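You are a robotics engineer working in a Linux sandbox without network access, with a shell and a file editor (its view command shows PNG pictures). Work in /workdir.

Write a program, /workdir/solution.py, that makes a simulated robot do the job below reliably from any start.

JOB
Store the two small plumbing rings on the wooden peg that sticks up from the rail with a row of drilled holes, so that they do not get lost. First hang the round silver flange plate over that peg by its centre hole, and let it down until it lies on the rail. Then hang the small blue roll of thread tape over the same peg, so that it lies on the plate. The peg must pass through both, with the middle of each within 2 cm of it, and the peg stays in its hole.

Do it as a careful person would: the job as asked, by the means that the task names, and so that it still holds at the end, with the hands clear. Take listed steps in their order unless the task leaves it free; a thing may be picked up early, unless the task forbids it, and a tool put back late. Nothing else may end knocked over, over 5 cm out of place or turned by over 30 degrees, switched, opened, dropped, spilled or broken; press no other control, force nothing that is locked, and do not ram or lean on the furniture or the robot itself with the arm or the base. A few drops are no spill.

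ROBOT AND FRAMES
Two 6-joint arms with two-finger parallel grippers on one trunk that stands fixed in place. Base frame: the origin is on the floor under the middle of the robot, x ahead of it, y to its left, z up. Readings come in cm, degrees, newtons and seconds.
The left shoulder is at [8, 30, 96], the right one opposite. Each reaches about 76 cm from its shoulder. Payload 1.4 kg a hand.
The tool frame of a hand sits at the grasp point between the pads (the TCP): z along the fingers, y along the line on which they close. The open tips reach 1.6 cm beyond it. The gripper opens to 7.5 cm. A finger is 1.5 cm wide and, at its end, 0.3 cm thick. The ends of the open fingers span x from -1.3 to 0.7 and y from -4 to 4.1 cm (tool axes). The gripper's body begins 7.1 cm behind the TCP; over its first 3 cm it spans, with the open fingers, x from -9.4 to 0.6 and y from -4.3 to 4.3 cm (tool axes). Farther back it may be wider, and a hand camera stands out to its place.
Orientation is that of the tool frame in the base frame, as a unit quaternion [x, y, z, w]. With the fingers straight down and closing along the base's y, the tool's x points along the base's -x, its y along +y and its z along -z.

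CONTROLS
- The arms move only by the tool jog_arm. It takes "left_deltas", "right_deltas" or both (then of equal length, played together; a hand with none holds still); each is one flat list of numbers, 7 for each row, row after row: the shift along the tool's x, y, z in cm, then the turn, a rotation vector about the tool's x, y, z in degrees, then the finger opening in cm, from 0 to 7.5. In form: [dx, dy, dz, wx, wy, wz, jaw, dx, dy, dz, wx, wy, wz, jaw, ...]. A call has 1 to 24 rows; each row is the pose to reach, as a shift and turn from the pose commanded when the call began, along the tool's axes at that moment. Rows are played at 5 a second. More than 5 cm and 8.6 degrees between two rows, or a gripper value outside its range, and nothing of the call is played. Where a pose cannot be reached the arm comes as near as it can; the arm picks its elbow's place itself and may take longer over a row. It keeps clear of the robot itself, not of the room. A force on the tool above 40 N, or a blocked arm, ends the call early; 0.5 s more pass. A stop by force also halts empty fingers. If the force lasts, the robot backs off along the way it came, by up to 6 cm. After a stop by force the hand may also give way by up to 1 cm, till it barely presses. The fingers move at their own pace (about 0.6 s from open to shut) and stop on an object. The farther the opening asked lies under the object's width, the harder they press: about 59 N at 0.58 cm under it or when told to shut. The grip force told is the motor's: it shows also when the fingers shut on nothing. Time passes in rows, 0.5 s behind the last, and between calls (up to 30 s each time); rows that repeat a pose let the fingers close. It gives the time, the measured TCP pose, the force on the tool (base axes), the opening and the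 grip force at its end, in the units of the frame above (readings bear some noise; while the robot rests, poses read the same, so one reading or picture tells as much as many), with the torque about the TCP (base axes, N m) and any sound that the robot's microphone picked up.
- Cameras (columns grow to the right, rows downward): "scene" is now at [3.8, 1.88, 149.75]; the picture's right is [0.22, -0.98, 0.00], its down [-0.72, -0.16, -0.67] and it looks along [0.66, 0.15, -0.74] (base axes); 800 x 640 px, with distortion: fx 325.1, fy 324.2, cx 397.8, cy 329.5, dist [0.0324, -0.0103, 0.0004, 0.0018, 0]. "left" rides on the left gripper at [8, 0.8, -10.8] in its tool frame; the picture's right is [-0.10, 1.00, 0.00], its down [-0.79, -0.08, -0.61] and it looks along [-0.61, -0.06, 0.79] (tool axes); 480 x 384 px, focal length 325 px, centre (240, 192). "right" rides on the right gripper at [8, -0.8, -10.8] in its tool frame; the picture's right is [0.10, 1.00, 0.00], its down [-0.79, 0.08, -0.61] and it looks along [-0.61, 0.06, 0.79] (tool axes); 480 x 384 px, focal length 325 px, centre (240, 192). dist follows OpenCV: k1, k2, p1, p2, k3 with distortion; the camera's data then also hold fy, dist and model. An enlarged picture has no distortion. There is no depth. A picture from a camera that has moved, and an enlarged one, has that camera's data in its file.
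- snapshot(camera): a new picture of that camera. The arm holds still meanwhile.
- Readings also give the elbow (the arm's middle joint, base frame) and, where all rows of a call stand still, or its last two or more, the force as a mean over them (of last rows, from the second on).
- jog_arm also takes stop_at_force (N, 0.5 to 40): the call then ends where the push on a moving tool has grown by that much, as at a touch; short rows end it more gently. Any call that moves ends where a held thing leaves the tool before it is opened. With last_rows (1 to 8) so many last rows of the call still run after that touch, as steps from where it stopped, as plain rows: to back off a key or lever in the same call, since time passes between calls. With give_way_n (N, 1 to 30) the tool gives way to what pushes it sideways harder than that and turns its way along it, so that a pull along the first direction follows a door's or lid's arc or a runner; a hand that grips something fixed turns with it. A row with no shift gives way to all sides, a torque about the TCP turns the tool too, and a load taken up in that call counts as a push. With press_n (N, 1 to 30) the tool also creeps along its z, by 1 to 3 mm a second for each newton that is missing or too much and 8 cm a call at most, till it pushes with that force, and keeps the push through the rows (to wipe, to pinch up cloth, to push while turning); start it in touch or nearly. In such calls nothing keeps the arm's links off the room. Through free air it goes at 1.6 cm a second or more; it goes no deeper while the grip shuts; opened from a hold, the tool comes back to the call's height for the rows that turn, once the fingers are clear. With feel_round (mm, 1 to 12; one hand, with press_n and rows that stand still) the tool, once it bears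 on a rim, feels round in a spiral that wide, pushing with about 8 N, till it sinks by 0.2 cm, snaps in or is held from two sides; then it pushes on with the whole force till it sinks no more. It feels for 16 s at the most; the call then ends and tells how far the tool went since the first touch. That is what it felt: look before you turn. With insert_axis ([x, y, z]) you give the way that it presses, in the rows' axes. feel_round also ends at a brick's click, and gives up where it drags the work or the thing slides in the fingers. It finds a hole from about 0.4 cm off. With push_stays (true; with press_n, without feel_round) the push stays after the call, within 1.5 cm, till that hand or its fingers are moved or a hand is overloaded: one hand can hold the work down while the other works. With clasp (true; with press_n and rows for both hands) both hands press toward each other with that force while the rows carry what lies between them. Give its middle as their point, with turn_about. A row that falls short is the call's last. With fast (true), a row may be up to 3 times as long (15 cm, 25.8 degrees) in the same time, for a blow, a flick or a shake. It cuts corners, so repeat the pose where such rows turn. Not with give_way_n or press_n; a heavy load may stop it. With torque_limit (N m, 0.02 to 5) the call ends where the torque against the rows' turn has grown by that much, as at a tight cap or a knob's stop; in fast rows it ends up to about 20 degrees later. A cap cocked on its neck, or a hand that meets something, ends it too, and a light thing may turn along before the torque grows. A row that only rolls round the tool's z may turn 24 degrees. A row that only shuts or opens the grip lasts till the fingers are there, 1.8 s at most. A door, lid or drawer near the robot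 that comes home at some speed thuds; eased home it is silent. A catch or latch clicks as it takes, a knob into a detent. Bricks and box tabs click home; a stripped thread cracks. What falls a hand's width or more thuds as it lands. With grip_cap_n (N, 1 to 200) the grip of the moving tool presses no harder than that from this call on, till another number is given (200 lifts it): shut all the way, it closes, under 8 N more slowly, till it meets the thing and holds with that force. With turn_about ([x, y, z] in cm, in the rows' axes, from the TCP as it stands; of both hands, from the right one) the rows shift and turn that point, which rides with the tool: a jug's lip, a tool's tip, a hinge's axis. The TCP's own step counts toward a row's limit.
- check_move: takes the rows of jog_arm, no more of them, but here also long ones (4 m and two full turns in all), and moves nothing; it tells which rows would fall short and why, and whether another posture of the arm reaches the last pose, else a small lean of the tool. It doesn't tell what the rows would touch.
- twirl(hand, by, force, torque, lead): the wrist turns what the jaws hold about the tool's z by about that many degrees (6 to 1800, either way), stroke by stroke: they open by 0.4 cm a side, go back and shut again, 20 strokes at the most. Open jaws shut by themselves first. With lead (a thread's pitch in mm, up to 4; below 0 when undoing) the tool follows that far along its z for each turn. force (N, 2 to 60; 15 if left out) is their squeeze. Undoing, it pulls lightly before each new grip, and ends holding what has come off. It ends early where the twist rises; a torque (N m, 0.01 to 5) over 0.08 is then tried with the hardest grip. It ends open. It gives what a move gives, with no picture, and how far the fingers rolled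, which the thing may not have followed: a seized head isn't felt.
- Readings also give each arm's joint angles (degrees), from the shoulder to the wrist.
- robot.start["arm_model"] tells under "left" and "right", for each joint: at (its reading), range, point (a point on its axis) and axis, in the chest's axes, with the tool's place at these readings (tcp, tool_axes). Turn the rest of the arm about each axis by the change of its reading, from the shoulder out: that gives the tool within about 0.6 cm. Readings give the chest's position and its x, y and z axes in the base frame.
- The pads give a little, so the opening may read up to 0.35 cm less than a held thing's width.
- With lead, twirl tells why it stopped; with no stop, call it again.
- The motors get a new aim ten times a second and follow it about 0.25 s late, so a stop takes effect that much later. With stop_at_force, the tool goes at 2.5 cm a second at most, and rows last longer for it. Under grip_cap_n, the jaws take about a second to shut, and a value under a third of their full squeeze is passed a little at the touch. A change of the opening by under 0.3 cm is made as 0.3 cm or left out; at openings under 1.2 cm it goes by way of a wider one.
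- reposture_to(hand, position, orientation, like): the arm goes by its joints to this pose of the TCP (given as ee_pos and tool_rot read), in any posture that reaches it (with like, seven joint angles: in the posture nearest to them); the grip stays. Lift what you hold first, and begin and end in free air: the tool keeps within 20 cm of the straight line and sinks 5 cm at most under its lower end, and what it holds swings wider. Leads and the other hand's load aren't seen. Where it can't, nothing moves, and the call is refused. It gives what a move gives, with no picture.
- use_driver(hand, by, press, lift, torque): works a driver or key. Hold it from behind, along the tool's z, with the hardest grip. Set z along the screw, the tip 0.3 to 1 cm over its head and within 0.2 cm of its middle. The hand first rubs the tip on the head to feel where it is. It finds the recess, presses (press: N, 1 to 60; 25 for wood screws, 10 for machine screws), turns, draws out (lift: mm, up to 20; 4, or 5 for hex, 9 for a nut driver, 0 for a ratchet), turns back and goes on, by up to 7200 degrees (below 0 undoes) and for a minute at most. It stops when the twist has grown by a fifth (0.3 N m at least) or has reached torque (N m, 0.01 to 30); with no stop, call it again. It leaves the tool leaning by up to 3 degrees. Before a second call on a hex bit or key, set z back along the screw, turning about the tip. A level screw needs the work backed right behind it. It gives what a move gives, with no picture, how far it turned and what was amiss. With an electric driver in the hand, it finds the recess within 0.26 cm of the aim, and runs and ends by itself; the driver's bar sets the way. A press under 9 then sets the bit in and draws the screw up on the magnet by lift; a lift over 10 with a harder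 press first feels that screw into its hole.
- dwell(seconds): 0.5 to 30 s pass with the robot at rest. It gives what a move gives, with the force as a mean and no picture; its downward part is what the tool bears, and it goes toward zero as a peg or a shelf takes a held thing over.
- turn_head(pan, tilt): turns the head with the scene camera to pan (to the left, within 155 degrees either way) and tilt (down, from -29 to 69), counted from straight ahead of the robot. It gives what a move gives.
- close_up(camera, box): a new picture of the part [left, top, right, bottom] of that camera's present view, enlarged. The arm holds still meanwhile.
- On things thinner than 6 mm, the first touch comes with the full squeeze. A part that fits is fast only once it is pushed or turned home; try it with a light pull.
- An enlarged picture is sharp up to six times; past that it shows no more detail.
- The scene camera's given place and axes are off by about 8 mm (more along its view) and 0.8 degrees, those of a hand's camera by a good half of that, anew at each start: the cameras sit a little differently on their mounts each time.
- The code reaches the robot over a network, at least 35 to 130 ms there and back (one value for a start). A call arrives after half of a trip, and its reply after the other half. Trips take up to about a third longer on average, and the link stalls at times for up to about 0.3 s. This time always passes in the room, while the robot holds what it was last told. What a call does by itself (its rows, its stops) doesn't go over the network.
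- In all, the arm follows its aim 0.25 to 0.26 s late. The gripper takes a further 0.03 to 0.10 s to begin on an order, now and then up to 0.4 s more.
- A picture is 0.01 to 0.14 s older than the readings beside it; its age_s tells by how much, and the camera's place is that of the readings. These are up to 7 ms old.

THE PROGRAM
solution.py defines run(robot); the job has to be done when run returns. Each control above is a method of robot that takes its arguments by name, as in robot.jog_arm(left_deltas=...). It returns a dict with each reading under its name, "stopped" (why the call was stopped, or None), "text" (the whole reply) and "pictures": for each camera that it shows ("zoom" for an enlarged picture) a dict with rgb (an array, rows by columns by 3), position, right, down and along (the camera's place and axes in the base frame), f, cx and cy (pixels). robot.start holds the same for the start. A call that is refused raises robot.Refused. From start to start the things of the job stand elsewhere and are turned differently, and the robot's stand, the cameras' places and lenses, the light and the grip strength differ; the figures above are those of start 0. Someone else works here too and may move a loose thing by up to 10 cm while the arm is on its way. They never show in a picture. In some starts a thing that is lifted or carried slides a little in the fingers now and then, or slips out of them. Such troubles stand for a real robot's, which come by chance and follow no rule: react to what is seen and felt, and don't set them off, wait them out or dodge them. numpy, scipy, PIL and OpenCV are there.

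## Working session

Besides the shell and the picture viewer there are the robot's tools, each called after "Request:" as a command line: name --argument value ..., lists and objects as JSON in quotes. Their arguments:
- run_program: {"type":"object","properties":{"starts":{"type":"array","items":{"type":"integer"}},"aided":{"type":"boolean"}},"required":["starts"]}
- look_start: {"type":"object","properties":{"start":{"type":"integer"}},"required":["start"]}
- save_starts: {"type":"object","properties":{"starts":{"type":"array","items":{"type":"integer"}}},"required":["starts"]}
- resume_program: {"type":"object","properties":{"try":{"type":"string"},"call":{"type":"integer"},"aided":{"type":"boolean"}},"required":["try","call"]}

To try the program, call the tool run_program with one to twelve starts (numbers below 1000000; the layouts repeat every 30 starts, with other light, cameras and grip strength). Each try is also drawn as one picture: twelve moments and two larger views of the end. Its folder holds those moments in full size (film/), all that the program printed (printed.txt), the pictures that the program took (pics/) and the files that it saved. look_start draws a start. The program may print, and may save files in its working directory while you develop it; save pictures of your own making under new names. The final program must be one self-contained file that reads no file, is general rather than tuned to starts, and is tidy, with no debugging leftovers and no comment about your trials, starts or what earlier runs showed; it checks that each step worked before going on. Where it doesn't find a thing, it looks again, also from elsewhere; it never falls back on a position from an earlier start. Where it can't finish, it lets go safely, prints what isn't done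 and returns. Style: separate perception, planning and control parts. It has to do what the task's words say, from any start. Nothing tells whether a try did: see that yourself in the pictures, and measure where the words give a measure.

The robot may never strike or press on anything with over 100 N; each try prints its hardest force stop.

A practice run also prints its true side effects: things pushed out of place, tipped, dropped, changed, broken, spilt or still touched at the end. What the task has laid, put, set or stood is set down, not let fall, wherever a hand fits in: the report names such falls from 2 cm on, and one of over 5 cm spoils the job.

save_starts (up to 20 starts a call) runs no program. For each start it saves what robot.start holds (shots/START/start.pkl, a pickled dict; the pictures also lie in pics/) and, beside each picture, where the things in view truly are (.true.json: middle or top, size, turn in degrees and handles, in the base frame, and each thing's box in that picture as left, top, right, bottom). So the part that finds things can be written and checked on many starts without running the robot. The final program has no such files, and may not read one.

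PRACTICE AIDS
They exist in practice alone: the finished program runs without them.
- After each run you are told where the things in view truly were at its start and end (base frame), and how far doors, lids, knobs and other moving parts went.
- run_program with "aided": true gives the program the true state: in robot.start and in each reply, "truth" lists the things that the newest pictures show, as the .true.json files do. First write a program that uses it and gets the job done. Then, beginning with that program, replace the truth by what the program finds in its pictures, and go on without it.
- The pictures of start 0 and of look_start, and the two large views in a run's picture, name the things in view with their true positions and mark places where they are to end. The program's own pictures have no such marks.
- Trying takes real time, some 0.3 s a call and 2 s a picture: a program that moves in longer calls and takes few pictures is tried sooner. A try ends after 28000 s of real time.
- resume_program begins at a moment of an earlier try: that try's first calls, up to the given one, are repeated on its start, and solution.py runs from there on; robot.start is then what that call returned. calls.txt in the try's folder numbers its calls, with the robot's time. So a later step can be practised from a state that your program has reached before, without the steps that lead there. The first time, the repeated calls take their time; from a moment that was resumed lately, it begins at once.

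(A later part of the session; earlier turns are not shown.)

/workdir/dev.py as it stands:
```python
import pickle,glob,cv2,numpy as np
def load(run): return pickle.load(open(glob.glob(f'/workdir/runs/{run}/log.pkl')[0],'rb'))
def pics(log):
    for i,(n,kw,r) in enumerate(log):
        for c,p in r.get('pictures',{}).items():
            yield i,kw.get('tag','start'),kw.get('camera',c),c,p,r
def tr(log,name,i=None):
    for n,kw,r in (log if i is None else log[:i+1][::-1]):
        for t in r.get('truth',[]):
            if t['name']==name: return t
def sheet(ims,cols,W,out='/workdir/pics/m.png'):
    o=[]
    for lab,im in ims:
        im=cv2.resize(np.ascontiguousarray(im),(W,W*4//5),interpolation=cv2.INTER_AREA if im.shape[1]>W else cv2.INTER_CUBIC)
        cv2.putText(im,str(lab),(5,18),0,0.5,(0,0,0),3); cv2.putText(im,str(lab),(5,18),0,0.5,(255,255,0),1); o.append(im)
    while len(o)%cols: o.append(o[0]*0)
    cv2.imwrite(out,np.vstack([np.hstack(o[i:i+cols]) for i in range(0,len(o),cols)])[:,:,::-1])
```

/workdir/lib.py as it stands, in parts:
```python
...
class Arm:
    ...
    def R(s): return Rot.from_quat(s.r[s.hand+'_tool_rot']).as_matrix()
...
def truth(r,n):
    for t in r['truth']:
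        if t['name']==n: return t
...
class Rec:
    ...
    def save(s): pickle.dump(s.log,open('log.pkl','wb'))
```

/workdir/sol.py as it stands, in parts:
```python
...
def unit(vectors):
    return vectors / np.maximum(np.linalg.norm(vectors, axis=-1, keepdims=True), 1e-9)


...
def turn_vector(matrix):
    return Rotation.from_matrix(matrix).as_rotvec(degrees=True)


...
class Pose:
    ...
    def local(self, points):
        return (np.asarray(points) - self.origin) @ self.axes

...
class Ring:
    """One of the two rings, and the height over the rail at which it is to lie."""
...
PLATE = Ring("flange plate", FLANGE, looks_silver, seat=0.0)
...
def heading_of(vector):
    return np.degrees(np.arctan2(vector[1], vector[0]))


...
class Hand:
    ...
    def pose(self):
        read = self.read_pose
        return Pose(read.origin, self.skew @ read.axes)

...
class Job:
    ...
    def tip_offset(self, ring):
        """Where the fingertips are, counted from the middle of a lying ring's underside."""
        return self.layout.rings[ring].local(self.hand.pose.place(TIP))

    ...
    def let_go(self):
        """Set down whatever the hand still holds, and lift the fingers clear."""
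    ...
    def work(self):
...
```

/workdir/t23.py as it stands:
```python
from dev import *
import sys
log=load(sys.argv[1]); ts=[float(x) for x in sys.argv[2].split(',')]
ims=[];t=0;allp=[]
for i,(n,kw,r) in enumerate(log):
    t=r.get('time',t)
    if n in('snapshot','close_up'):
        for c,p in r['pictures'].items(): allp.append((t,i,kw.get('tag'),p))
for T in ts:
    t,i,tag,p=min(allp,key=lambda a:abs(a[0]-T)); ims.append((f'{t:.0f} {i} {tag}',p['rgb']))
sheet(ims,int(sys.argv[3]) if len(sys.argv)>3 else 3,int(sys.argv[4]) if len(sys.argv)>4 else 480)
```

```bash
cd /workdir; sed -n 24,36p runs/031_start39/calls.txt | cut -c1-200; python - <<'E'
from dev import *
np.set_printoptions(linewidth=200,suppress=True,precision=2)
log=load('031_start39')
for i in (27,29,31):
    n,kw,r=log[i]; print(i,n); print(np.array(kw['left_deltas']).reshape(-1,7)); print(r['text'][:900])
E
python t23.py 031_start39 36.3,37.9,46.3 3 480; cat lib.py
```

```text
24 33.1 s snapshot
25 34.6 s jog_arm
26 34.7 s snapshot
27 36.2 s jog_arm
28 36.3 s snapshot
29 37.8 s jog_arm
30 37.9 s snapshot
31 42.0 s jog_arm
32 43.4 s jog_arm
33 46.2 s jog_arm
34 46.2 s snapshot
35 48.5 s jog_arm
36 52.1 s jog_arm
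27 jog_arm
[[ 0.24  0.01 -0.25  0.    0.    0.    3.  ]
 [ 0.49  0.02 -0.5   0.    0.    0.    3.  ]
 [ 0.49  0.02 -0.5   0.    0.    0.    3.  ]
 [ 0.49  0.02 -0.5   0.    0.    0.    3.  ]]
import numpy as np, pickle
from scipy.spatial.transform import Rotation as Rot
from scipy.optimize import least_squares
BASE=np.array([6.,30.])
def tool_rot(az,tilt,roll=0):
    a,t=np.radians([az,tilt])
    z=np.array([np.sin(t)*np.cos(a),np.sin(t)*np.sin(a),-np.cos(t)])
    y=np.array([-np.sin(a),np.cos(a),0])
    return np.column_stack([np.cross(y,z),y,z])@Rot.from_euler('z',roll,degrees=True).as_matrix()
def azim(p): return np.degrees(np.arctan2(p[1]-BASE[1],p[0]-BASE[0]))
class Kin:
    def __init__(s,start,hand='left'):
        m=start['arm_model'][hand]; s.at=np.array(m['at']); s.pt=np.array(m['point'])+start['chest position']; s.ax=np.array(m['axis'])
        s.tcp=np.array(m['tcp'])+start['chest position']; s.R=np.array(m['tool_axes']).T; s.rng=np.array(m['range'])
    def fk(s,q):
        p=s.tcp.copy(); R=s.R.copy()
        for i in range(6,-1,-1):
            if i==2: continue
            r=Rot.from_rotvec(s.ax[i]/np.linalg.norm(s.ax[i])*np.radians(q[i]-s.at[i])).as_matrix()
            p=s.pt[i]+r@(p-s.pt[i]); R=r@R
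        return p,R
    def ik(s,p,R,q0=None):
        idx=[0,1,3,4,5,6]
        def f(x):
            q=np.zeros(7); q[idx]=x; pp,RR=s.fk(q)
            return np.r_[pp-p,Rot.from_matrix(RR@R.T).as_rotvec()*20]
        q0=s.at if q0 is None else q0
        lo=s.rng[idx,0].copy(); lo[2]=14
        r=least_squares(f,np.array(q0)[idx],bounds=(lo,s.rng[idx,1]))
        q=np.zeros(7); q[idx]=r.x
        return q,np.linalg.norm(r.fun)
def px(p,X):
    d=np.array(X)-p['position']; z=d@p['along']
    return np.array([p['cx']+p['f']*(d@p['right'])/z, p['cy']+p['f']*(d@p['down'])/z])
class Arm:
    def __init__(s,robot,hand='left'):
        s.robot=robot; s.hand=hand; s.r=robot.start; s.jaw=7.5; s.log=[]
        s.cp,s.cR=s.p.copy(),s.R.copy()
    @property
    def p(s): return np.array(s.r[s.hand+'_ee_pos'])
    @property
    def R(s): return Rot.from_quat(s.r[s.hand+'_tool_rot']).as_matrix()
    def cmd(s,p,R=None,jaw=None,step=3.,hold=0,**kw):
        R=s.cR if R is None else R
        jaw=s.jaw if jaw is None else jaw
        d=s.cR.T@(np.array(p)-s.cp); w=np.degrees(Rot.from_matrix(s.cR.T@R).as_rotvec())
        n=max(1,int(np.ceil(max(np.linalg.norm(d)/step,np.linalg.norm(w)/6))))
        rows=[np.r_[d*k/n,w*k/n,jaw] for k in range(1,n+1)]
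        rows+=[rows[-1]]*hold
        s.r=s.robot.jog_arm(**{s.hand+'_deltas':[float(v) for v in np.concatenate(rows)]},**kw)
        s.cp,s.cR,s.jaw=np.array(p,float),R,jaw
        s.show()
        return s.r
    def show(s):
        r=s.r;h=s.hand
        print('t',r['time'],'cmd',s.cp.round(2),'err',(s.p-s.cp).round(2),'rot',np.degrees(Rot.from_matrix(s.cR.T@s.R).as_rotvec()).round(1),'F',r[h+'_wrist_force'],'T',r[h+'_ft_torque'],'jaw',r[h+'_opening'],r[h+'_gripper_force'],'q',r[h+'_joint angles'],r['stopped'] or '')
    def go(s,p,R=None,**kw):
        R=s.R if R is None else R
        return s.cmd(s.cp+np.array(p)-s.p,R@s.R.T@s.cR,**kw)
def truth(r,n):
    for t in r['truth']:
        if t['name']==n: return t
def zoom_at(robot,cam,pic,X,w):
    u,v=px(pic,X); H,W=pic['rgb'].shape[:2]
    u=np.clip(u,w,W-w); v=np.clip(v,.8*w,H-.8*w)
    return robot.close_up(camera=cam,box=[float(u-w),float(v-w*.8),float(u+w),float(v+w*.8)])
NAMES=['pipe flange','thread tape','joining peg','dowelled rail']
class Rec:
    """Wraps the robot: keeps every reply."""
    def __init__(s,robot):
        s._r=robot; s.start=robot.start; s.Refused=robot.Refused; s.log=[('start',{},s._strip(robot.start))]; s.tag=''
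    def _strip(s,r):
        d={k:v for k,v in r.items() if k not in('text',)}
        if 'truth' in d: d['truth']=[t for t in d['truth'] if t['name'] in NAMES]
        return d
    def __getattr__(s,n):
        f=getattr(s._r,n)
        def g(**kw):
            r=f(**kw); s.log.append((n,dict(kw,tag=s.tag),s._strip(r))); return r
        return g
    def save(s): pickle.dump(s.log,open('log.pkl','wb'))Traceback (most recent call last):
  File "<stdin>", line 5, in <module>
KeyError: 'text'
```

View /workdir/pics/m.png

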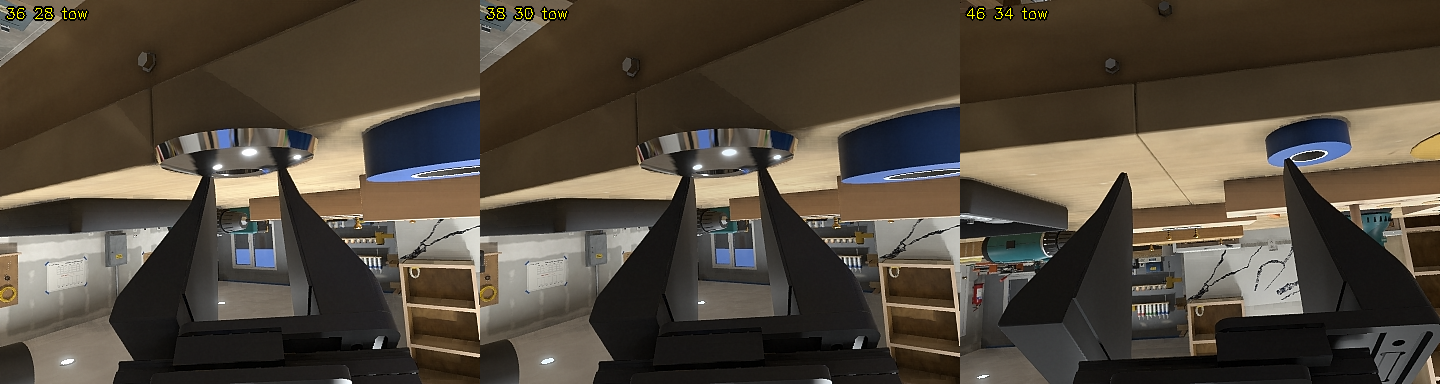

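```bash
cd /workdir; python - <<'E'
from dev import *
import pickle
np.set_printoptions(linewidth=200,suppress=True,precision=2)
log=load('031_start39')
d=np.array(log[31][1]['left_deltas']).reshape(-1,7); print(d)
from scipy.spatial.transform import Rotation as R
r=log[29][2]; M=R.from_quat(r['left_tool_rot']).as_matrix(); print(d[:,:3]@M.T)
np.save('/workdir/rows39.npy',d)
E
cat > solution.py <<'E'
import sys; sys.path.insert(0,'/workdir')
import numpy as np
from lib import truth
def run(robot):
    d=np.load('/workdir/rows39.npy'); last=np.zeros(7)
    for row in d[:-2]:
        s=row-last; s[6]=3.0; last=row
        r=robot.jog_arm(left_deltas=[float(x) for x in s])
        t=truth(r,'pipe flange')
        print(r['time'],r['left_ee_pos'],r['left_wrist_force'],t and (t['centre'],t['tilt']))
E
```

```text
[[-0.28  0.05  0.28  0.    0.    0.    3.  ]
 [-0.56  0.09  0.56  0.    0.    0.    3.  ]
 [-0.85  0.14  0.84  0.    0.    0.    3.  ]
 [-1.13  0.19  1.12  0.    0.    0.    3.  ]
 [-1.41  0.24  1.4   0.    0.    0.    3.  ]
 [-1.77  0.22  1.07  0.    0.    0.    3.  ]
 [-2.13  0.2   0.74  0.    0.    0.    3.  ]
 [-2.49  0.18  0.4   0.    0.    0.    3.  ]
 [-2.85  0.16  0.07  0.    0.    0.    3.  ]
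 [-3.21  0.14 -0.26  0.    0.    0.    3.  ]
 [-3.57  0.12 -0.59  0.    0.    0.    3.  ]
 [-3.93  0.1  -0.92  0.    0.    0.    3.  ]
 [-4.29  0.08 -1.25  0.    0.    0.    3.  ]
 [-4.65  0.06 -1.59  0.    0.    0.    3.  ]
 [-5.01  0.04 -1.92  0.    0.    0.    3.  ]
 [-5.01  0.04 -1.92  0.    0.    0.    3.  ]
 [-5.01  0.04 -1.92  0.    0.    0.    3.  ]]
[[ 0.37 -0.14  0.03]
 [ 0.74 -0.29  0.05]
 [ 1.12 -0.43  0.08]
 [ 1.49 -0.57  0.11]
 [ 1.86 -0.72  0.13]
 [ 1.85 -0.7   0.62]
 [ 1.85 -0.68  1.11]
 [ 1.84 -0.66  1.6 ]
 [ 1.83 -0.63  2.09]
 [ 1.83 -0.61  2.58]
 [ 1.82 -0.59  3.07]
 [ 1.81 -0.57  3.56]
 [ 1.8  -0.55  4.05]
 [ 1.8  -0.53  4.54]
 [ 1.79 -0.51  5.03]
 [ 1.79 -0.51  5.03]
 [ 1.79 -0.51  5.03]]
```

Request:
resume_program --try "031_start39" --call 30 --aided true

```text
start 39: the program ran to its end; ended at 49 s after 15 calls; force stops 0; side effects: flange on the floor; flange was dropped, not set down; picture: runs/032_start39/film.png
truly, at the start (base frame, cm): pipe flange middle [55.0, -5.0, 90.5], turned 0.0 degrees; fitter's bench top top [93.0, -5.0, 90.0], turned 90.0 degrees; thread tape middle [51.2, 5.9, 90.7], turned -130.0 degrees; shelf pin middle [55.0, -30.0, 90.8], turned 178.0 degrees; sanding disc middle [55.5, 22.0, 90.1], turned 0.0 degrees; wood glue bottle middle [58.0, 37.0, 98.4], turned 60.0 degrees; shelf pin middle [59.3, -22.4, 90.8], turned -163.0 degrees; hardware tray middle [61.0, -35.0, 91.5], turned 90.0 degrees; cup hinge middle [62.5, -27.3, 91.1], turned -177.0 degrees; cup hinge middle [62.4, -35.4, 91.1], turned -171.0 degrees; cabinet knob middle [56.7, -46.8, 91.7], turned 70.0 degrees; shelf pin middle [63.3, -22.5, 90.8], turned -171.0 degrees; sanding disc middle [58.0, 51.0, 90.1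], turned 0.0 degrees; shelf pin middle [66.7, -22.4, 90.8], turned -165.0 degrees; joining peg middle [65.0, 13.5, 93.7], turned 0.0 degrees; dowelled rail middle [65.0, 11.0, 91.7], turned 90.0 degrees
truly, at the end (base frame, cm): pipe flange middle [44.3, -19.6, 0.5], turned 142.0 degrees; fitter's bench top top [93.0, -5.0, 90.0], turned 90.0 degrees; thread tape middle [51.2, 5.9, 90.7], turned -130.0 degrees; shelf pin middle [55.0, -30.0, 90.8], turned 178.0 degrees; dowelled rail middle [65.0, 11.0, 91.7], turned 90.0 degrees; shelf pin middle [59.3, -22.4, 90.8], turned -163.0 degrees; hardware tray middle [61.0, -35.0, 91.5], turned 90.0 degrees; cup hinge middle [62.5, -27.3, 91.1], turned -177.0 degrees; cup hinge middle [62.4, -35.4, 91.1], turned -171.0 degrees; cabinet knob middle [56.7, -46.8, 91.7], turned 70.0 degrees; shelf pin middle [63.3, -22.5, 90.8], turned -171.0 degrees; sanding disc middle [55.5, 22.0, 90.1], turned 0.0 degrees; shelf pin middle [66.7, -22.4, 90.8], turned -165.0 degrees; hinge stile screw middle [79.2, -4.9, 94.5], slid to 0.0 (shut 0.0, open 1.4); hinge stile middle [79.0, -7.0, 91.6], turned 84.0 degrees; wood glue bottle middle [58.0, 37.0, 98.4], turned 60.0 degrees
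truly, parts that move: hinge stile screw slides from 0 (shut) to 14 (open) mm: 0 at the start, 0 to 0 on the way, 0 at the end
38.6 [49.58, -2.18, 92.15] [-1.4, 2.0, 0.2] ([48.1, -0.6, 90.5], 0)
39.4 [49.52, -2.14, 92.12] [-4.4, 4.7, -0.1] ([48.0, -0.5, 90.5], 0)
40.2 [49.59, -2.11, 92.1] [-7.3, 6.2, 0.0] ([47.9, -0.5, 90.4], 1)
40.9 [49.8, -2.18, 92.1] [-7.1, 4.9, 0.9] ([47.9, -0.5, 90.4], 6)
41.7 [50.13, -2.26, 92.08] [-8.3, 5.3, 1.7] ([47.8, -0.5, 90.4], 17)
42.5 [50.09, -2.27, 92.13] [-5.5, 3.8, -0.5] ([47.1, -0.5, 89.4], 57)
43.2 [50.08, -2.29, 92.36] [-6.4, 4.2, -0.9] ([41.6, -17.5, 3.8], 79)
44.0 [50.05, -2.24, 92.56] [-5.1, 3.1, -1.0] ([44.4, -19.5, 1.0], 3)
44.8 [50.09, -2.25, 92.86] [-3.4, 1.7, -1.2] ([44.3, -19.6, 0.5], 0)
45.5 [50.09, -2.25, 93.21] [-1.6, 0.0, -0.9] ([44.3, -19.6, 0.5], 0)
46.3 [50.13, -2.25, 93.59] [-4.2, 3.4, -0.7] ([44.3, -19.6, 0.5], 0)
47.0 [50.04, -2.2, 93.76] [-2.7, 1.4, -2.3] ([44.3, -19.6, 0.5], 0)
47.8 [50.05, -2.2, 94.13] [-3.3, 2.7, -2.1] ([44.3, -19.6, 0.5], 0)
48.6 [50.24, -2.34, 94.94] [-2.7, 1.7, -2.0] ([44.3, -19.6, 0.5], 0)
49.3 [50.29, -2.32, 95.34] [-4.8, 3.5, -2.1] ([44.3, -19.6, 0.5], 0)
```

```bash
cd /workdir; for d in runs/02[4-9]* runs/03[01]*; do echo "$d: $(grep -h 'inset\|pinched' $d/dbg.txt 2>/dev/null | sed 's/ head.*//; s/   inset //; s/pinched.*/PINCH/' | tr '\n' '|' | cut -c1-260)"; done
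cat > solution.py <<'E'
import sys; sys.path.insert(0,'/workdir')
import numpy as np
from lib import truth
def run(robot):
    d=np.load('/workdir/rows39.npy'); last=np.zeros(7)
    def go(rows,**k):
        r=robot.jog_arm(left_deltas=[float(x) for x in np.ravel(rows)],**k)
        t=truth(r,'pipe flange')
        print(r['time'],r['left_ee_pos'],r['left_opening'],r['left_wrist_force'],t and (t['centre'],t['tilt']))
    go([[0,0,0,0,0,0,6.5]]*3)
    d[:,6]=6.5
    go(d)
E
```

```text
runs/024_start34: 
runs/024_start35: 
runs/024_start37: 
runs/024_start48: 
runs/025_start34: 
runs/025_start35: 
runs/025_start48: 
runs/026_start35: 
runs/027_start35: 
runs/027_start48: 
runs/028_start0: 5.21 true 5.2|1.79 true 1.9|1.24 true 1.3|0.88 true 0.9|0.88 true 0.9|PINCH|4.54 true 4.5|1.32 true 1.4|0.90 true 0.9|0.83 true 0.8|PINCH|4.38 true 4.3|1.62 true 1.7|1.09 true 1.1|0.80 true 0.8|0.65 true 0.7|PINCH|
runs/028_start45: 4.52 true 4.5|1.83 true 1.9|1.49 true 0.9|0.83 true 0.6|
runs/029_start34: 
runs/029_start45: 3.44 true 3.4|3.22 true 2.9|1.91 true 1.7|0.95 true 0.9|0.95 true 0.9|PINCH|
runs/030_start31: 3.01 true 3.0|3.03 true 3.0|2.45 true 2.4|1.81 true 1.7|1.27 true 1.2|0.70 true 0.8|0.58 true 0.6|PINCH|
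runs/030_start34: 2.94 true 2.9|2.43 true 2.4|1.82 true 1.8|1.15 true 1.2|0.91 true 0.9|0.83 true 0.8|PINCH|
runs/030_start39: 3.23 true 3.2|3.22 true 3.2|2.71 true 2.6|1.81 true 1.7|1.27 true 1.2|1.01 true 1.0|0.86 true 0.8|0.66 true 0.6|
runs/031_start31: 4.47 true 4.4|2.95 true 2.8|2.15 true 2.0|1.60 true 1.5|0.99 true 1.0|0.75 true 0.8|PINCH|
runs/031_start39: 3.43 true 3.3|2.64 true 2.4|2.09 true 1.9|1.39 true 1.2|0.99 true 0.7|
runs/031_start48: 3.47 true 3.4|3.19 true 3.1|2.42 true 2.3|1.90 true 1.9|1.34 true 1.3|0.86 true 0.9|0.66 true 0.7|PINCH|
```

Request:
resume_program --try "031_start39" --call 30 --aided true

```text
start 39: the program ran to its end; ended at 43 s after 2 calls; force stops 0; side effects: none; picture: runs/033_start39/film.png
truly, at the start (base frame, cm): pipe flange middle [55.0, -5.0, 90.5], turned 0.0 degrees; fitter's bench top top [93.0, -5.0, 90.0], turned 90.0 degrees; thread tape middle [51.2, 5.9, 90.7], turned -130.0 degrees; shelf pin middle [55.0, -30.0, 90.8], turned 178.0 degrees; sanding disc middle [55.5, 22.0, 90.1], turned 0.0 degrees; wood glue bottle middle [58.0, 37.0, 98.4], turned 60.0 degrees; shelf pin middle [59.3, -22.4, 90.8], turned -163.0 degrees; hardware tray middle [61.0, -35.0, 91.5], turned 90.0 degrees; cup hinge middle [62.5, -27.3, 91.1], turned -177.0 degrees; cup hinge middle [62.4, -35.4, 91.1], turned -171.0 degrees; cabinet knob middle [56.7, -46.8, 91.7], turned 70.0 degrees; shelf pin middle [63.3, -22.5, 90.8], turned -171.0 degrees; sanding disc middle [58.0, 51.0, 90.1], turned 0.0 degrees; shelf pin middle [66.7, -22.4, 90.8], turned -165.0 degrees; joining peg middle [65.0, 13.5, 93.7], turned 0.0 degrees; dowelled rail middle [65.0, 11.0, 91.7], turned 90.0 degrees
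truly, at the end (base frame, cm): pipe flange middle [48.1, -0.6, 90.5], turned 3.0 degrees; fitter's bench top top [93.0, -5.0, 90.0], turned 90.0 degrees; thread tape middle [51.2, 5.9, 90.7], turned -130.0 degrees; shelf pin middle [55.0, -30.0, 90.8], turned 178.0 degrees; dowelled rail middle [65.0, 11.0, 91.7], turned 90.0 degrees; shelf pin middle [59.3, -22.4, 90.8], turned -163.0 degrees; hardware tray middle [61.0, -35.0, 91.5], turned 90.0 degrees; cup hinge middle [62.5, -27.3, 91.1], turned -177.0 degrees; cup hinge middle [62.4, -35.4, 91.1], turned -171.0 degrees; cabinet knob middle [56.7, -46.8, 91.7], turned 70.0 degrees; shelf pin middle [63.3, -22.5, 90.8], turned -171.0 degrees; sanding disc middle [55.5, 22.0, 90.1], turned 0.0 degrees; shelf pin middle [66.7, -22.4, 90.8], turned -165.0 degrees; hinge stile screw middle [79.2, -4.9, 94.5], slid to 0.0 (shut 0.0, open 1.4); hinge stile middle [79.0, -7.0, 91.6], turned 84.0 degrees; wood glue bottle middle [58.0, 37.0, 98.4], turned 60.0 degrees
truly, parts that move: hinge stile screw slides from 0 (shut) to 14 (open) mm: 0 at the start, 0 to 0 on the way, 0 at the end
39.2 [48.95, -3.05, 92.21] 6.49 [2.5, -2.7, 0.4] ([48.1, -0.6, 90.5], 0)
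43.2 [50.24, -2.42, 95.41] 6.5 [-1.8, 1.6, -1.9] ([48.1, -0.6, 90.5], 0)
```

```bash
cd /workdir; grep -v "  pull\|  pinch" runs/031_start48/dbg.txt | cut -c1-170; python - <<'E'
from dev import *
log=load('031_start39'); t=0
for i,(n,kw,r) in enumerate(log):
    t=r.get('time',t)
    if 36<i<75: print(i,round(t),n,kw.get('tag'),kw.get('camera',''),r.get('left_ee_pos',''),r.get('stopped') or '')
E
```

```text
survey [(array([59.7, -5.5, 91.3]), 0, 7.0), (array([58.7,  5.1, 90.9]), 0, 6.1)] [60.0, -5.0, 90.5] [58.7, 5.6, 90.7]
 down flan 4 [-0.18 -0.01  0.4 ] l t30 tr[46. -0.] op0.0 6.5N el44
 press [0.   0.   0.23] [4.8, -3.5, 2.1]
 down flan 4 [3.83 0.03 1.37] l t55 tr[45.  0.] op2.99 0.1N el43
 press [3.92 0.05 0.27] [-3.4, 1.6, 2.8]
   inset 3.47 true 3.4 head 0.5
   inset 3.19 true 3.1 head 1.0
   inset 2.42 true 2.3 head 1.0
   inset 1.90 true 1.9 head 1.0
   inset 1.34 true 1.3 head 1.5
   inset 0.86 true 0.9 head 2.0
   inset 0.66 true 0.7 head 1.5
pinched [-1.01 -0.07 -1.11] l t103 tr[43. -0.] op5.98 18.9N el53 [57.3, -0.3, 94.4]2 [58.7, 5.6, 90.7]
  both [-6.65  1.62  3.89] true [-6.8   1.7   3.87] 9 lean 8 l t107 tr[50. -1.] op5.98 19.0N el77
  both [-0.01  0.28  5.4 ] true [-0.2   0.4   5.37] 10 lean 9 l t111 tr[51.  1.] op5.98 18.4N el40
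  both [0.03 0.13 4.68] true [-0.2   0.2   4.67] 9 lean 8 l t113 tr[50.  1.] op5.98 18.7N el38
  both [-0.21 -0.02  1.55] true [-0.3   0.    1.57] 7 lean 6 l t115 tr[48.  1.] op5.98 18.7N el43
SETBACK the flange plate does not lie in its place l t122 tr[47.  0.] op7.47 0.1N el62 [69.7, 13.6, 93.8] [58.7, 5.6, 90.7]
inspect 1 [69.7, 13.6, 93.8] [58.7, 5.6, 90.7]
survey [(array([70. , 13.1, 94.1]), 0, 17.7), (array([58.6,  5.1, 91. ]), 0, 6.1)] [69.7, 13.6, 93.8] [58.7, 5.6, 90.7]
 down roll 5 [-0.01  0.13  0.22] l t154 tr[50.  0.] op6.76 0.0N el86
  both [-7.22  1.36  3.65] true [-7.3   1.4   3.55] 3 lean 2 l t164 tr[53. -0.] op5.22 20.0N el78
  both [-0.16 -0.08  5.54] true [-0.2   0.    5.45] 5 lean 5 l t168 tr[55.  0.] op5.22 19.1N el41
  both [-0.06 -0.09  4.37] true [-0.2  -0.1   4.35] 4 lean 4 l t170 tr[54.  0.] op5.22 19.6N el42
  both [-0.05  0.02  2.38] true [-0.1   0.1   2.35] 3 lean 3 l t173 tr[53.  0.] op5.22 19.3N el45
  both [-0.18 -0.    1.04] true [-0.1   0.1   0.95] 3 lean 3 l t175 tr[54.  0.] op5.22 18.5N el52
inspect 2 [69.7, 13.6, 93.8] [70.0, 13.6, 95.0]
END l t187 tr[25.  0.] op6.9 0.1N el96 [69.7, 13.6, 93.8] [70.0, 13.6, 95.0]
37 52 close_up survey scene  
38 52 close_up survey scene  
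39 52 close_up survey scene  
40 59 turn_head survey  [42.59, 30.36, 100.64] 
41 59 snapshot survey scene  
42 59 close_up survey scene  
43 59 close_up survey scene  
44 59 close_up survey scene  
45 66 turn_head survey  [42.61, 30.31, 100.66] 
46 66 snapshot survey scene  
47 66 close_up survey scene  
48 66 close_up survey scene  
49 66 close_up survey scene  
50 74 jog_arm inspect  [58.61, 15.97, 100.7] 
51 74 snapshot inspect left  
52 74 snapshot inspect left  
53 80 jog_arm inspect  [36.89, 10.13, 107.24] 
54 80 snapshot inspect left  
55 86 jog_arm inspect  [42.89, 30.54, 100.14] 
56 90 jog_arm inspect  [42.88, 30.54, 100.14] 
57 90 snapshot inspect right  
58 95 jog_arm down  [42.86, 30.54, 100.13] 
59 98 jog_arm down  [42.85, 30.54, 100.13] 
60 98 snapshot down right  
61 100 jog_arm down  [42.84, 30.54, 100.12] 
62 103 jog_arm survey  [42.84, 30.53, 100.12] 
63 103 close_up survey scene  
64 103 close_up survey scene  
65 103 close_up survey scene  
66 112 turn_head survey  [42.81, 30.51, 100.14] 
67 112 snapshot survey scene  
68 112 close_up survey scene  
69 112 close_up survey scene  
70 112 close_up survey scene  
71 121 turn_head survey  [42.79, 30.51, 100.14] 
72 121 snapshot survey scene  
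73 121 close_up survey scene  
74 121 close_up survey scene  
```

```bash
cd /workdir; python t23.py 031_start48 115,120,122,139 3 480; python - <<'E'
from dev import *
log=load('031_start48'); t=0
ims=[]
for i,(n,kw,r) in enumerate(log):
    t=r.get('time',t)
    if 112<t<142: print(i,round(t),n,kw.get('tag'),kw.get('camera',''),r.get('left_ee_pos',''),r.get('stopped') or '')
    if 112<t<142 and n=='snapshot' and kw['tag']=='inspect': ims.append((i,r['pictures']['left']['rgb']))
l=load('031_start39')
for i in (54,57): ims.append((i,list(l[i][2]['pictures'].values())[0]['rgb']))
sheet(ims,3,480)
E
```

```text
73 113 jog_arm hang  [68.21, 13.58, 99.28] 
74 113 snapshot hang left  
75 115 jog_arm hang  [67.95, 13.41, 96.32] 
76 115 snapshot hang left  
77 118 jog_arm hang  [67.93, 13.41, 96.32] 
78 120 jog_arm hang  [67.88, 13.41, 101.24] 
79 122 jog_arm inspect  [62.41, 14.86, 100.62] 
80 122 snapshot inspect left  
81 122 snapshot inspect left  
82 125 jog_arm inspect  [62.28, 14.91, 100.3] 
83 128 jog_arm survey  [42.7, 30.18, 100.09] 
84 128 close_up survey scene  
85 128 close_up survey scene  
86 128 close_up survey scene  
87 128 close_up survey scene  
88 137 jog_arm inspect  [62.4, 15.23, 99.77] 
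89 137 snapshot inspect left  
90 137 snapshot inspect left  
91 142 jog_arm down  [62.4, 15.16, 99.68] 
```

View /workdir/pics/m.png

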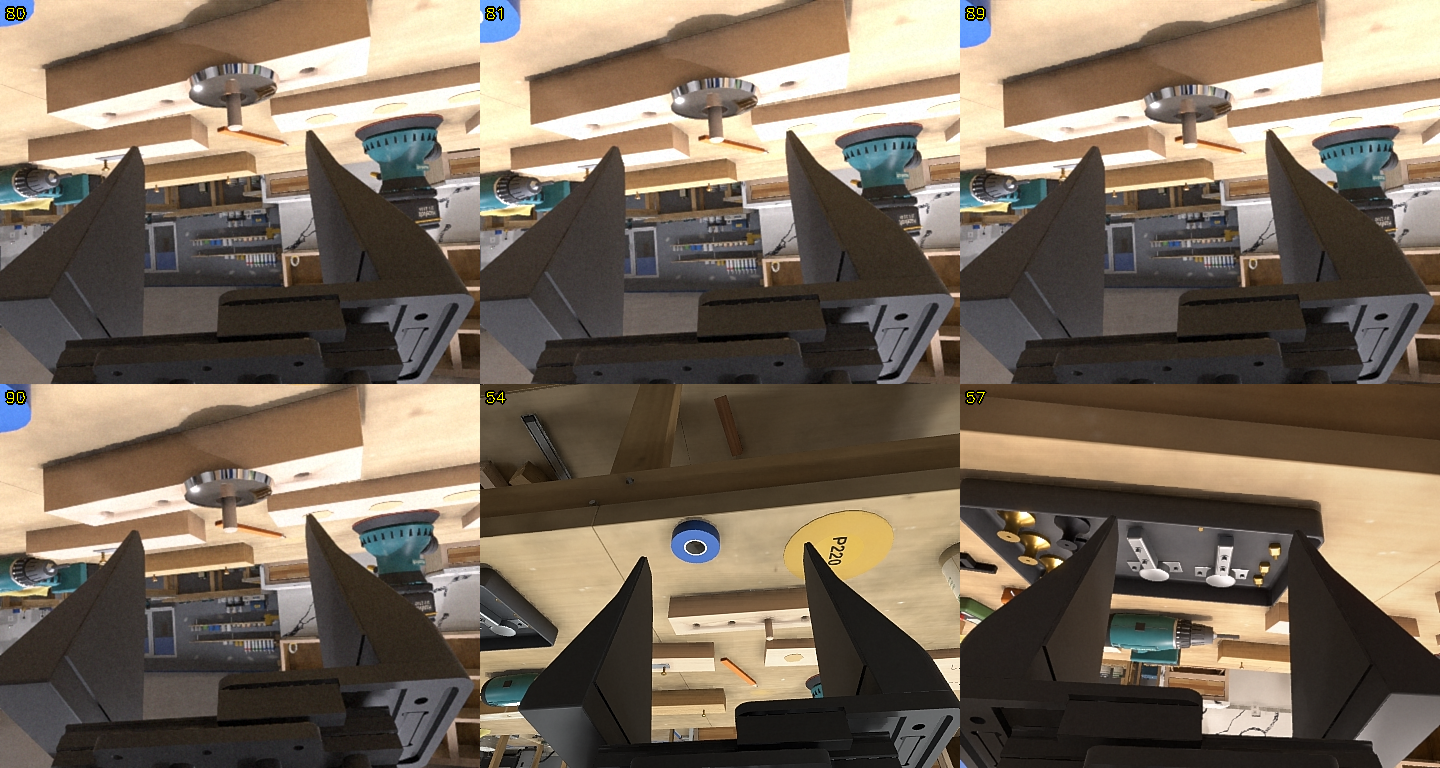

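```bash
cd /workdir; cat > replay.py <<'E'
import sys; sys.path.insert(0,'/workdir')
from dev import load
class Done(Exception): pass
class Replay:
    class Refused(Exception): pass
    def __init__(s,run,last):
        s.log=load(run); s.start=s.log[0][2]; s.i=0; s.last=last
    def __getattr__(s,n):
        def g(**kw):
            s.i+=1
            if s.i>s.last: raise Done()
            m,k,r=s.log[s.i]; assert m==n,(s.i,m,n)
            return r
        return g
E
cat > t29.py <<'E'
from replay import *
import sol, numpy as np
from sol import *
np.set_printoptions(precision=2,suppress=True)
R=Replay(sys.argv[1],int(sys.argv[3])); first=int(sys.argv[2])
old=Ring.is_shown
def shown(s,view,fit):
    ok=old(s,view,fit)
    if R.i>=first and fit.support>0.45: seen.add((R.i,s.name[:4],round(fit.support,2),fit.points,tuple(fit.pose.origin.round(1)),round(fit.pose.lean),round(unit(fit.pose.local(view.camera.origin))[2],2),bool(ok)))
    return ok
Ring.is_shown=shown; seen=set()
j=Job(R)
try:
    for k in range(6):
        try: j.work(); break
        except Setback as e: print('SB',R.i,e,j.layout.peg); j.let_go()
except Done: pass
for i in sorted({x[0] for x in seen}):
    for x in sorted([x for x in seen if x[0]==i],key=lambda x:-x[2])[:4]: print(*[tuple(map(float,y)) if isinstance(y,tuple) else y for y in x])
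E
(python t29.py 031_start48 80 90 &  python t29.py 031_start39 36 110 > /tmp/b.txt; wait; cat /tmp/b.txt)
```

```text
SB 81 the flange plate does not lie in its place [69.98 13.22 93.9 ]
81 flan 0.7 175 (70.0, 13.2, 94.6) 0 0.36 True
85 flan 0.71 186 (61.8, 5.1, 87.2) 1 0.74 False
85 flan 0.71 186 (61.8, 5.1, 87.3) 0 0.74 False
85 flan 0.71 186 (61.8, 5.1, 87.3) 1 0.74 False
85 flan 0.67 184 (70.4, 13.1, 92.4) 1 0.65 True
86 roll 0.86 229 (58.5, 4.9, 89.9) 0 0.74 True
86 roll 0.86 229 (58.4, 4.9, 89.9) 0 0.74 True
86 flan 0.69 184 (69.3, 12.9, 93.4) 1 0.65 True
87 roll 0.89 229 (58.5, 4.9, 89.9) 1 0.74 True
90 flan 0.74 174 (69.9, 13.1, 94.0) 1 0.34 True
SB 34 the flange plate is not where it was [65.42 12.94 93.45]
SB 60 the flange plate is not where it was [65.   13.03 93.87]
SB 84 the flange plate is not where it was [65.02 13.05 93.86]
SB 108 the flange plate is not where it was [65.03 13.04 93.85]
38 roll 0.88 229 (52.3, 5.8, 90.4) 0 0.77 True
38 flan 0.72 258 (64.3, 2.8, 89.2) 45 -0.01 False
38 flan 0.69 207 (54.5, 6.1, 88.3) 20 0.94 False
38 flan 0.69 186 (55.4, 6.2, 87.7) 1 0.77 False
39 roll 0.89 229 (52.4, 5.8, 90.3) 1 0.77 True
43 roll 0.86 229 (52.4, 5.6, 90.4) 0 0.78 True
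43 flan 0.71 187 (55.5, 6.1, 87.6) 1 0.78 False
43 flan 0.7 187 (55.1, 6.0, 88.0) 0 0.77 False
43 flan 0.7 187 (55.5, 6.1, 87.5) 1 0.78 False
44 roll 0.89 229 (52.5, 5.6, 90.3) 1 0.78 True
48 roll 0.86 229 (52.0, 6.5, 90.5) 0 0.78 True
48 roll 0.86 229 (52.0, 6.5, 90.6) 0 0.78 True
48 flan 0.71 187 (55.1, 6.6, 87.8) 1 0.77 False
48 flan 0.7 187 (55.0, 6.6, 87.9) 1 0.77 False
49 roll 0.89 229 (52.1, 6.5, 90.4) 1 0.78 True
54 flan 0.7 253 (63.3, -18.4, 90.6) 41 -0.02 False
54 flan 0.7 211 (69.7, 17.8, 91.7) 30 -0.02 False
54 flan 0.7 182 (53.3, 5.8, 89.1) 1 0.69 False
54 flan 0.69 253 (63.4, -18.5, 90.5) 41 -0.02 False
64 roll 0.87 229 (52.0, 6.5, 90.5) 0 0.78 True
64 roll 0.86 229 (52.0, 6.5, 90.6) 0 0.78 True
64 roll 0.86 229 (52.0, 6.5, 90.5) 0 0.78 True
64 flan 0.69 187 (55.1, 6.6, 87.9) 1 0.77 False
65 roll 0.89 229 (52.1, 6.5, 90.4) 1 0.78 True
69 roll 0.89 229 (52.4, 5.5, 90.2) 0 0.77 True
69 roll 0.88 229 (52.4, 5.5, 90.3) 0 0.77 True
69 roll 0.88 229 (52.4, 5.5, 90.2) 0 0.77 True
69 flan 0.71 213 (54.8, 5.9, 87.9) 21 0.94 False
70 roll 0.9 229 (52.5, 5.5, 90.2) 1 0.78 True
74 flan 0.71 187 (55.0, 6.6, 87.9) 1 0.77 False
74 flan 0.7 187 (55.0, 6.6, 87.9) 1 0.77 False
74 flan 0.69 221 (54.2, 6.6, 88.3) 20 0.94 False
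74 flan 0.68 187 (54.6, 6.6, 88.4) 0 0.77 False
75 roll 0.87 229 (52.0, 6.5, 90.6) 0 0.78 True
75 roll 0.87 229 (52.0, 6.5, 90.5) 0 0.78 True
76 roll 0.89 229 (52.1, 6.5, 90.5) 1 0.78 True
81 flan 0.7 182 (53.2, 5.7, 89.2) 1 0.7 False
81 flan 0.7 182 (53.1, 5.7, 89.2) 1 0.7 False
81 flan 0.58 63 (58.1, 38.2, 89.9) 0 0.52 True
81 flan 0.57 63 (57.7, 37.9, 90.2) 0 0.52 True
88 roll 0.87 229 (52.0, 6.5, 90.6) 0 0.78 True
88 roll 0.87 229 (52.0, 6.5, 90.5) 0 0.78 True
88 flan 0.69 187 (55.0, 6.6, 87.9) 1 0.77 False
88 flan 0.69 217 (54.3, 6.6, 88.3) 21 0.95 False
89 roll 0.89 229 (52.1, 6.5, 90.5) 1 0.78 True
93 roll 0.88 229 (52.5, 5.5, 90.2) 0 0.77 True
93 roll 0.88 229 (52.4, 5.5, 90.3) 0 0.77 True
93 flan 0.7 212 (54.6, 5.9, 88.1) 20 0.94 False
93 flan 0.7 210 (54.8, 5.9, 87.9) 21 0.94 False
94 roll 0.9 229 (52.5, 5.5, 90.2) 1 0.78 True
98 flan 0.7 187 (55.1, 6.6, 87.8) 1 0.77 False
98 flan 0.69 214 (54.2, 6.6, 88.4) 21 0.94 False
98 flan 0.69 187 (55.1, 6.6, 87.8) 1 0.77 False
98 flan 0.68 187 (54.8, 6.6, 88.2) 0 0.77 False
99 roll 0.87 229 (52.0, 6.5, 90.6) 0 0.78 True
99 roll 0.87 229 (52.0, 6.5, 90.5) 0 0.78 True
100 roll 0.89 229 (52.1, 6.5, 90.4) 1 0.78 True
105 flan 0.7 182 (53.1, 5.6, 89.1) 1 0.71 False
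105 flan 0.7 182 (53.0, 5.6, 89.1) 1 0.71 False
105 flan 0.6 54 (57.1, 37.4, 90.6) 0 0.53 True
105 flan 0.6 54 (57.4, 37.6, 90.4) 0 0.53 True
```

```bash
cd /workdir; cat > t30.py <<'E'
from replay import *
import sol, numpy as np, pickle
from sol import *
from dev import tr
np.set_printoptions(precision=2,suppress=True)
R=Replay(sys.argv[1],int(sys.argv[2])); e0=tr(R.log,'pipe flange')['centre'][0]-7.6
out=[]
class J(Job):
    def see_inset(s,view,play):
        i=Job.see_inset(s,view,play); m=s.layout.rings[PLATE].origin; c=view.camera.origin-m
        t=tr(R.log,'pipe flange',R.i)['centre'][0]-e0
        print(sys.argv[1],R.i,'est %.2f true %.1f d %.2f'%(i,t,i-t),'cam',c,'elev %.1f'%np.degrees(np.arctan2(c[2],-c[0])),'head',round(heading_of(s.layout.inward),1),'skew',turn_vector(s.hand.skew),'tip',s.tip_offset(PLATE))
        out.append((R.i,view,s.layout.rings[PLATE],s.layout.edge,t))
        return i
j=J(R)
try:
    for k in range(6):
        try: j.work(); break
        except Setback as e: j.let_go()
except (Done,AssertionError) as e: print('end',repr(e))
pickle.dump(out,open(f'/tmp/inset_{sys.argv[1]}.pkl','wb'))
E
nproc; for a in "031_start39 31" "031_start48 62" "031_start31 130" "030_start34 70" "030_start39 60"; do python t30.py $a > "/tmp/o_${a%% *}.txt" 2>&1 & done; wait; cat /tmp/o_03*
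```

```text
2
030_start34 22 est 2.94 true 2.9 d 0.04 cam [-10.67   2.82   3.52] elev 18.2 head 2.0 skew [-0.26  0.43  3.05] tip [ 2.85 -0.41  0.23]
030_start34 24 est 2.39 true 2.4 d -0.01 cam [-10.67   2.81   3.5 ] elev 18.2 head 2.0 skew [-0.24  0.36  3.05] tip [ 2.85 -0.41  0.23]
030_start34 26 est 1.80 true 1.8 d 0.00 cam [-10.69   2.81   3.49] elev 18.1 head 2.5 skew [-0.21  0.43  3.05] tip [ 2.84 -0.4   0.23]
030_start34 28 est 1.13 true 1.2 d -0.07 cam [-10.67   2.81   3.46] elev 18.0 head 2.0 skew [-0.19  0.33  3.05] tip [ 2.86 -0.42  0.22]
030_start34 30 est 0.85 true 0.9 d -0.05 cam [-10.69   2.77   3.45] elev 17.9 head 2.5 skew [-0.28  0.26  3.05] tip [ 2.86 -0.41  0.22]
end AssertionError((34, 'jog_arm', 'snapshot'))
end AssertionError((40, 'jog_arm', 'snapshot'))
031_start31 84 est 4.47 true 4.4 d 0.07 cam [-9.8   2.71  3.57] elev 20.0 head -0.5 skew [-0.49 -1.51 -0.08] tip [ 3.83 -0.76  0.25]
031_start31 86 est 2.95 true 2.8 d 0.15 cam [-10.83   3.02   3.62] elev 18.5 head 0.0 skew [-0.59 -1.39 -0.08] tip [ 2.8  -0.41  0.24]
031_start31 88 est 2.15 true 2.0 d 0.15 cam [-10.82   2.99   3.66] elev 18.7 head 0.0 skew [-0.43 -1.51 -0.08] tip [ 2.8  -0.41  0.23]
031_start31 90 est 1.60 true 1.5 d 0.10 cam [-10.82   3.     3.63] elev 18.5 head 0.5 skew [-0.49 -1.53 -0.08] tip [ 2.81 -0.41  0.23]
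031_start31 92 est 0.99 true 1.0 d -0.01 cam [-10.81   2.99   3.6 ] elev 18.4 head 0.5 skew [-0.47 -1.48 -0.08] tip [ 2.82 -0.41  0.23]
031_start31 96 est 0.75 true 0.8 d -0.05 cam [-17.48   0.43   7.46] elev 23.1 head 0.5 skew [-0.72 -1.46 -0.08] tip [-3.59 -0.2   3.53]
end Done()
031_start39 22 est 3.43 true 3.3 d 0.13 cam [-10.2    6.99   2.67] elev 14.7 head 0.5 skew [ 3.7  -0.16 -2.44] tip [ 2.58 -1.36  0.16]
031_start39 24 est 2.64 true 2.4 d 0.24 cam [-10.2    6.95   2.73] elev 15.0 head 0.0 skew [ 3.68 -0.12 -2.44] tip [ 2.6  -1.36  0.15]
031_start39 26 est 2.09 true 1.9 d 0.19 cam [-10.21   6.98   2.69] elev 14.7 head 0.5 skew [ 3.73 -0.14 -2.44] tip [ 2.58 -1.35  0.15]
031_start39 28 est 1.39 true 1.2 d 0.19 cam [-10.22   6.96   2.7 ] elev 14.8 head 0.5 skew [ 3.82 -0.11 -2.44] tip [ 2.58 -1.35  0.15]
031_start39 30 est 0.99 true 0.7 d 0.29 cam [-10.23   6.96   2.66] elev 14.6 head 0.0 skew [ 3.73 -0.13 -2.44] tip [ 2.59 -1.35  0.15]
end Done()
031_start48 38 est 3.47 true 3.4 d 0.07 cam [-9.73  3.34  4.  ] elev 22.3 head 0.5 skew [1.44 1.26 0.54] tip [ 3.81 -0.59  0.3 ]
031_start48 40 est 3.19 true 3.1 d 0.09 cam [-10.76   3.47   3.76] elev 19.3 head 1.0 skew [1.37 1.25 0.54] tip [ 2.87 -0.37  0.29]
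031_start48 42 est 2.42 true 2.3 d 0.12 cam [-10.77   3.44   3.87] elev 19.8 head 1.0 skew [1.52 1.4  0.54] tip [ 2.85 -0.36  0.29]
031_start48 44 est 1.90 true 1.9 d -0.00 cam [-10.78   3.41   3.84] elev 19.6 head 1.0 skew [1.57 1.36 0.54] tip [ 2.86 -0.35  0.28]
031_start48 46 est 1.34 true 1.3 d 0.04 cam [-10.78   3.4    3.85] elev 19.7 head 1.5 skew [1.64 1.39 0.54] tip [ 2.85 -0.35  0.28]
031_start48 48 est 0.86 true 0.9 d -0.04 cam [-10.79   3.38   3.79] elev 19.4 head 2.0 skew [1.64 1.17 0.54] tip [ 2.87 -0.35  0.28]
031_start48 52 est 0.66 true 0.7 d -0.04 cam [-17.34   0.7    8.35] elev 25.7 head 1.5 skew [1.72 1.78 0.53] tip [-3.65 -0.4   3.44]
end Done()
```

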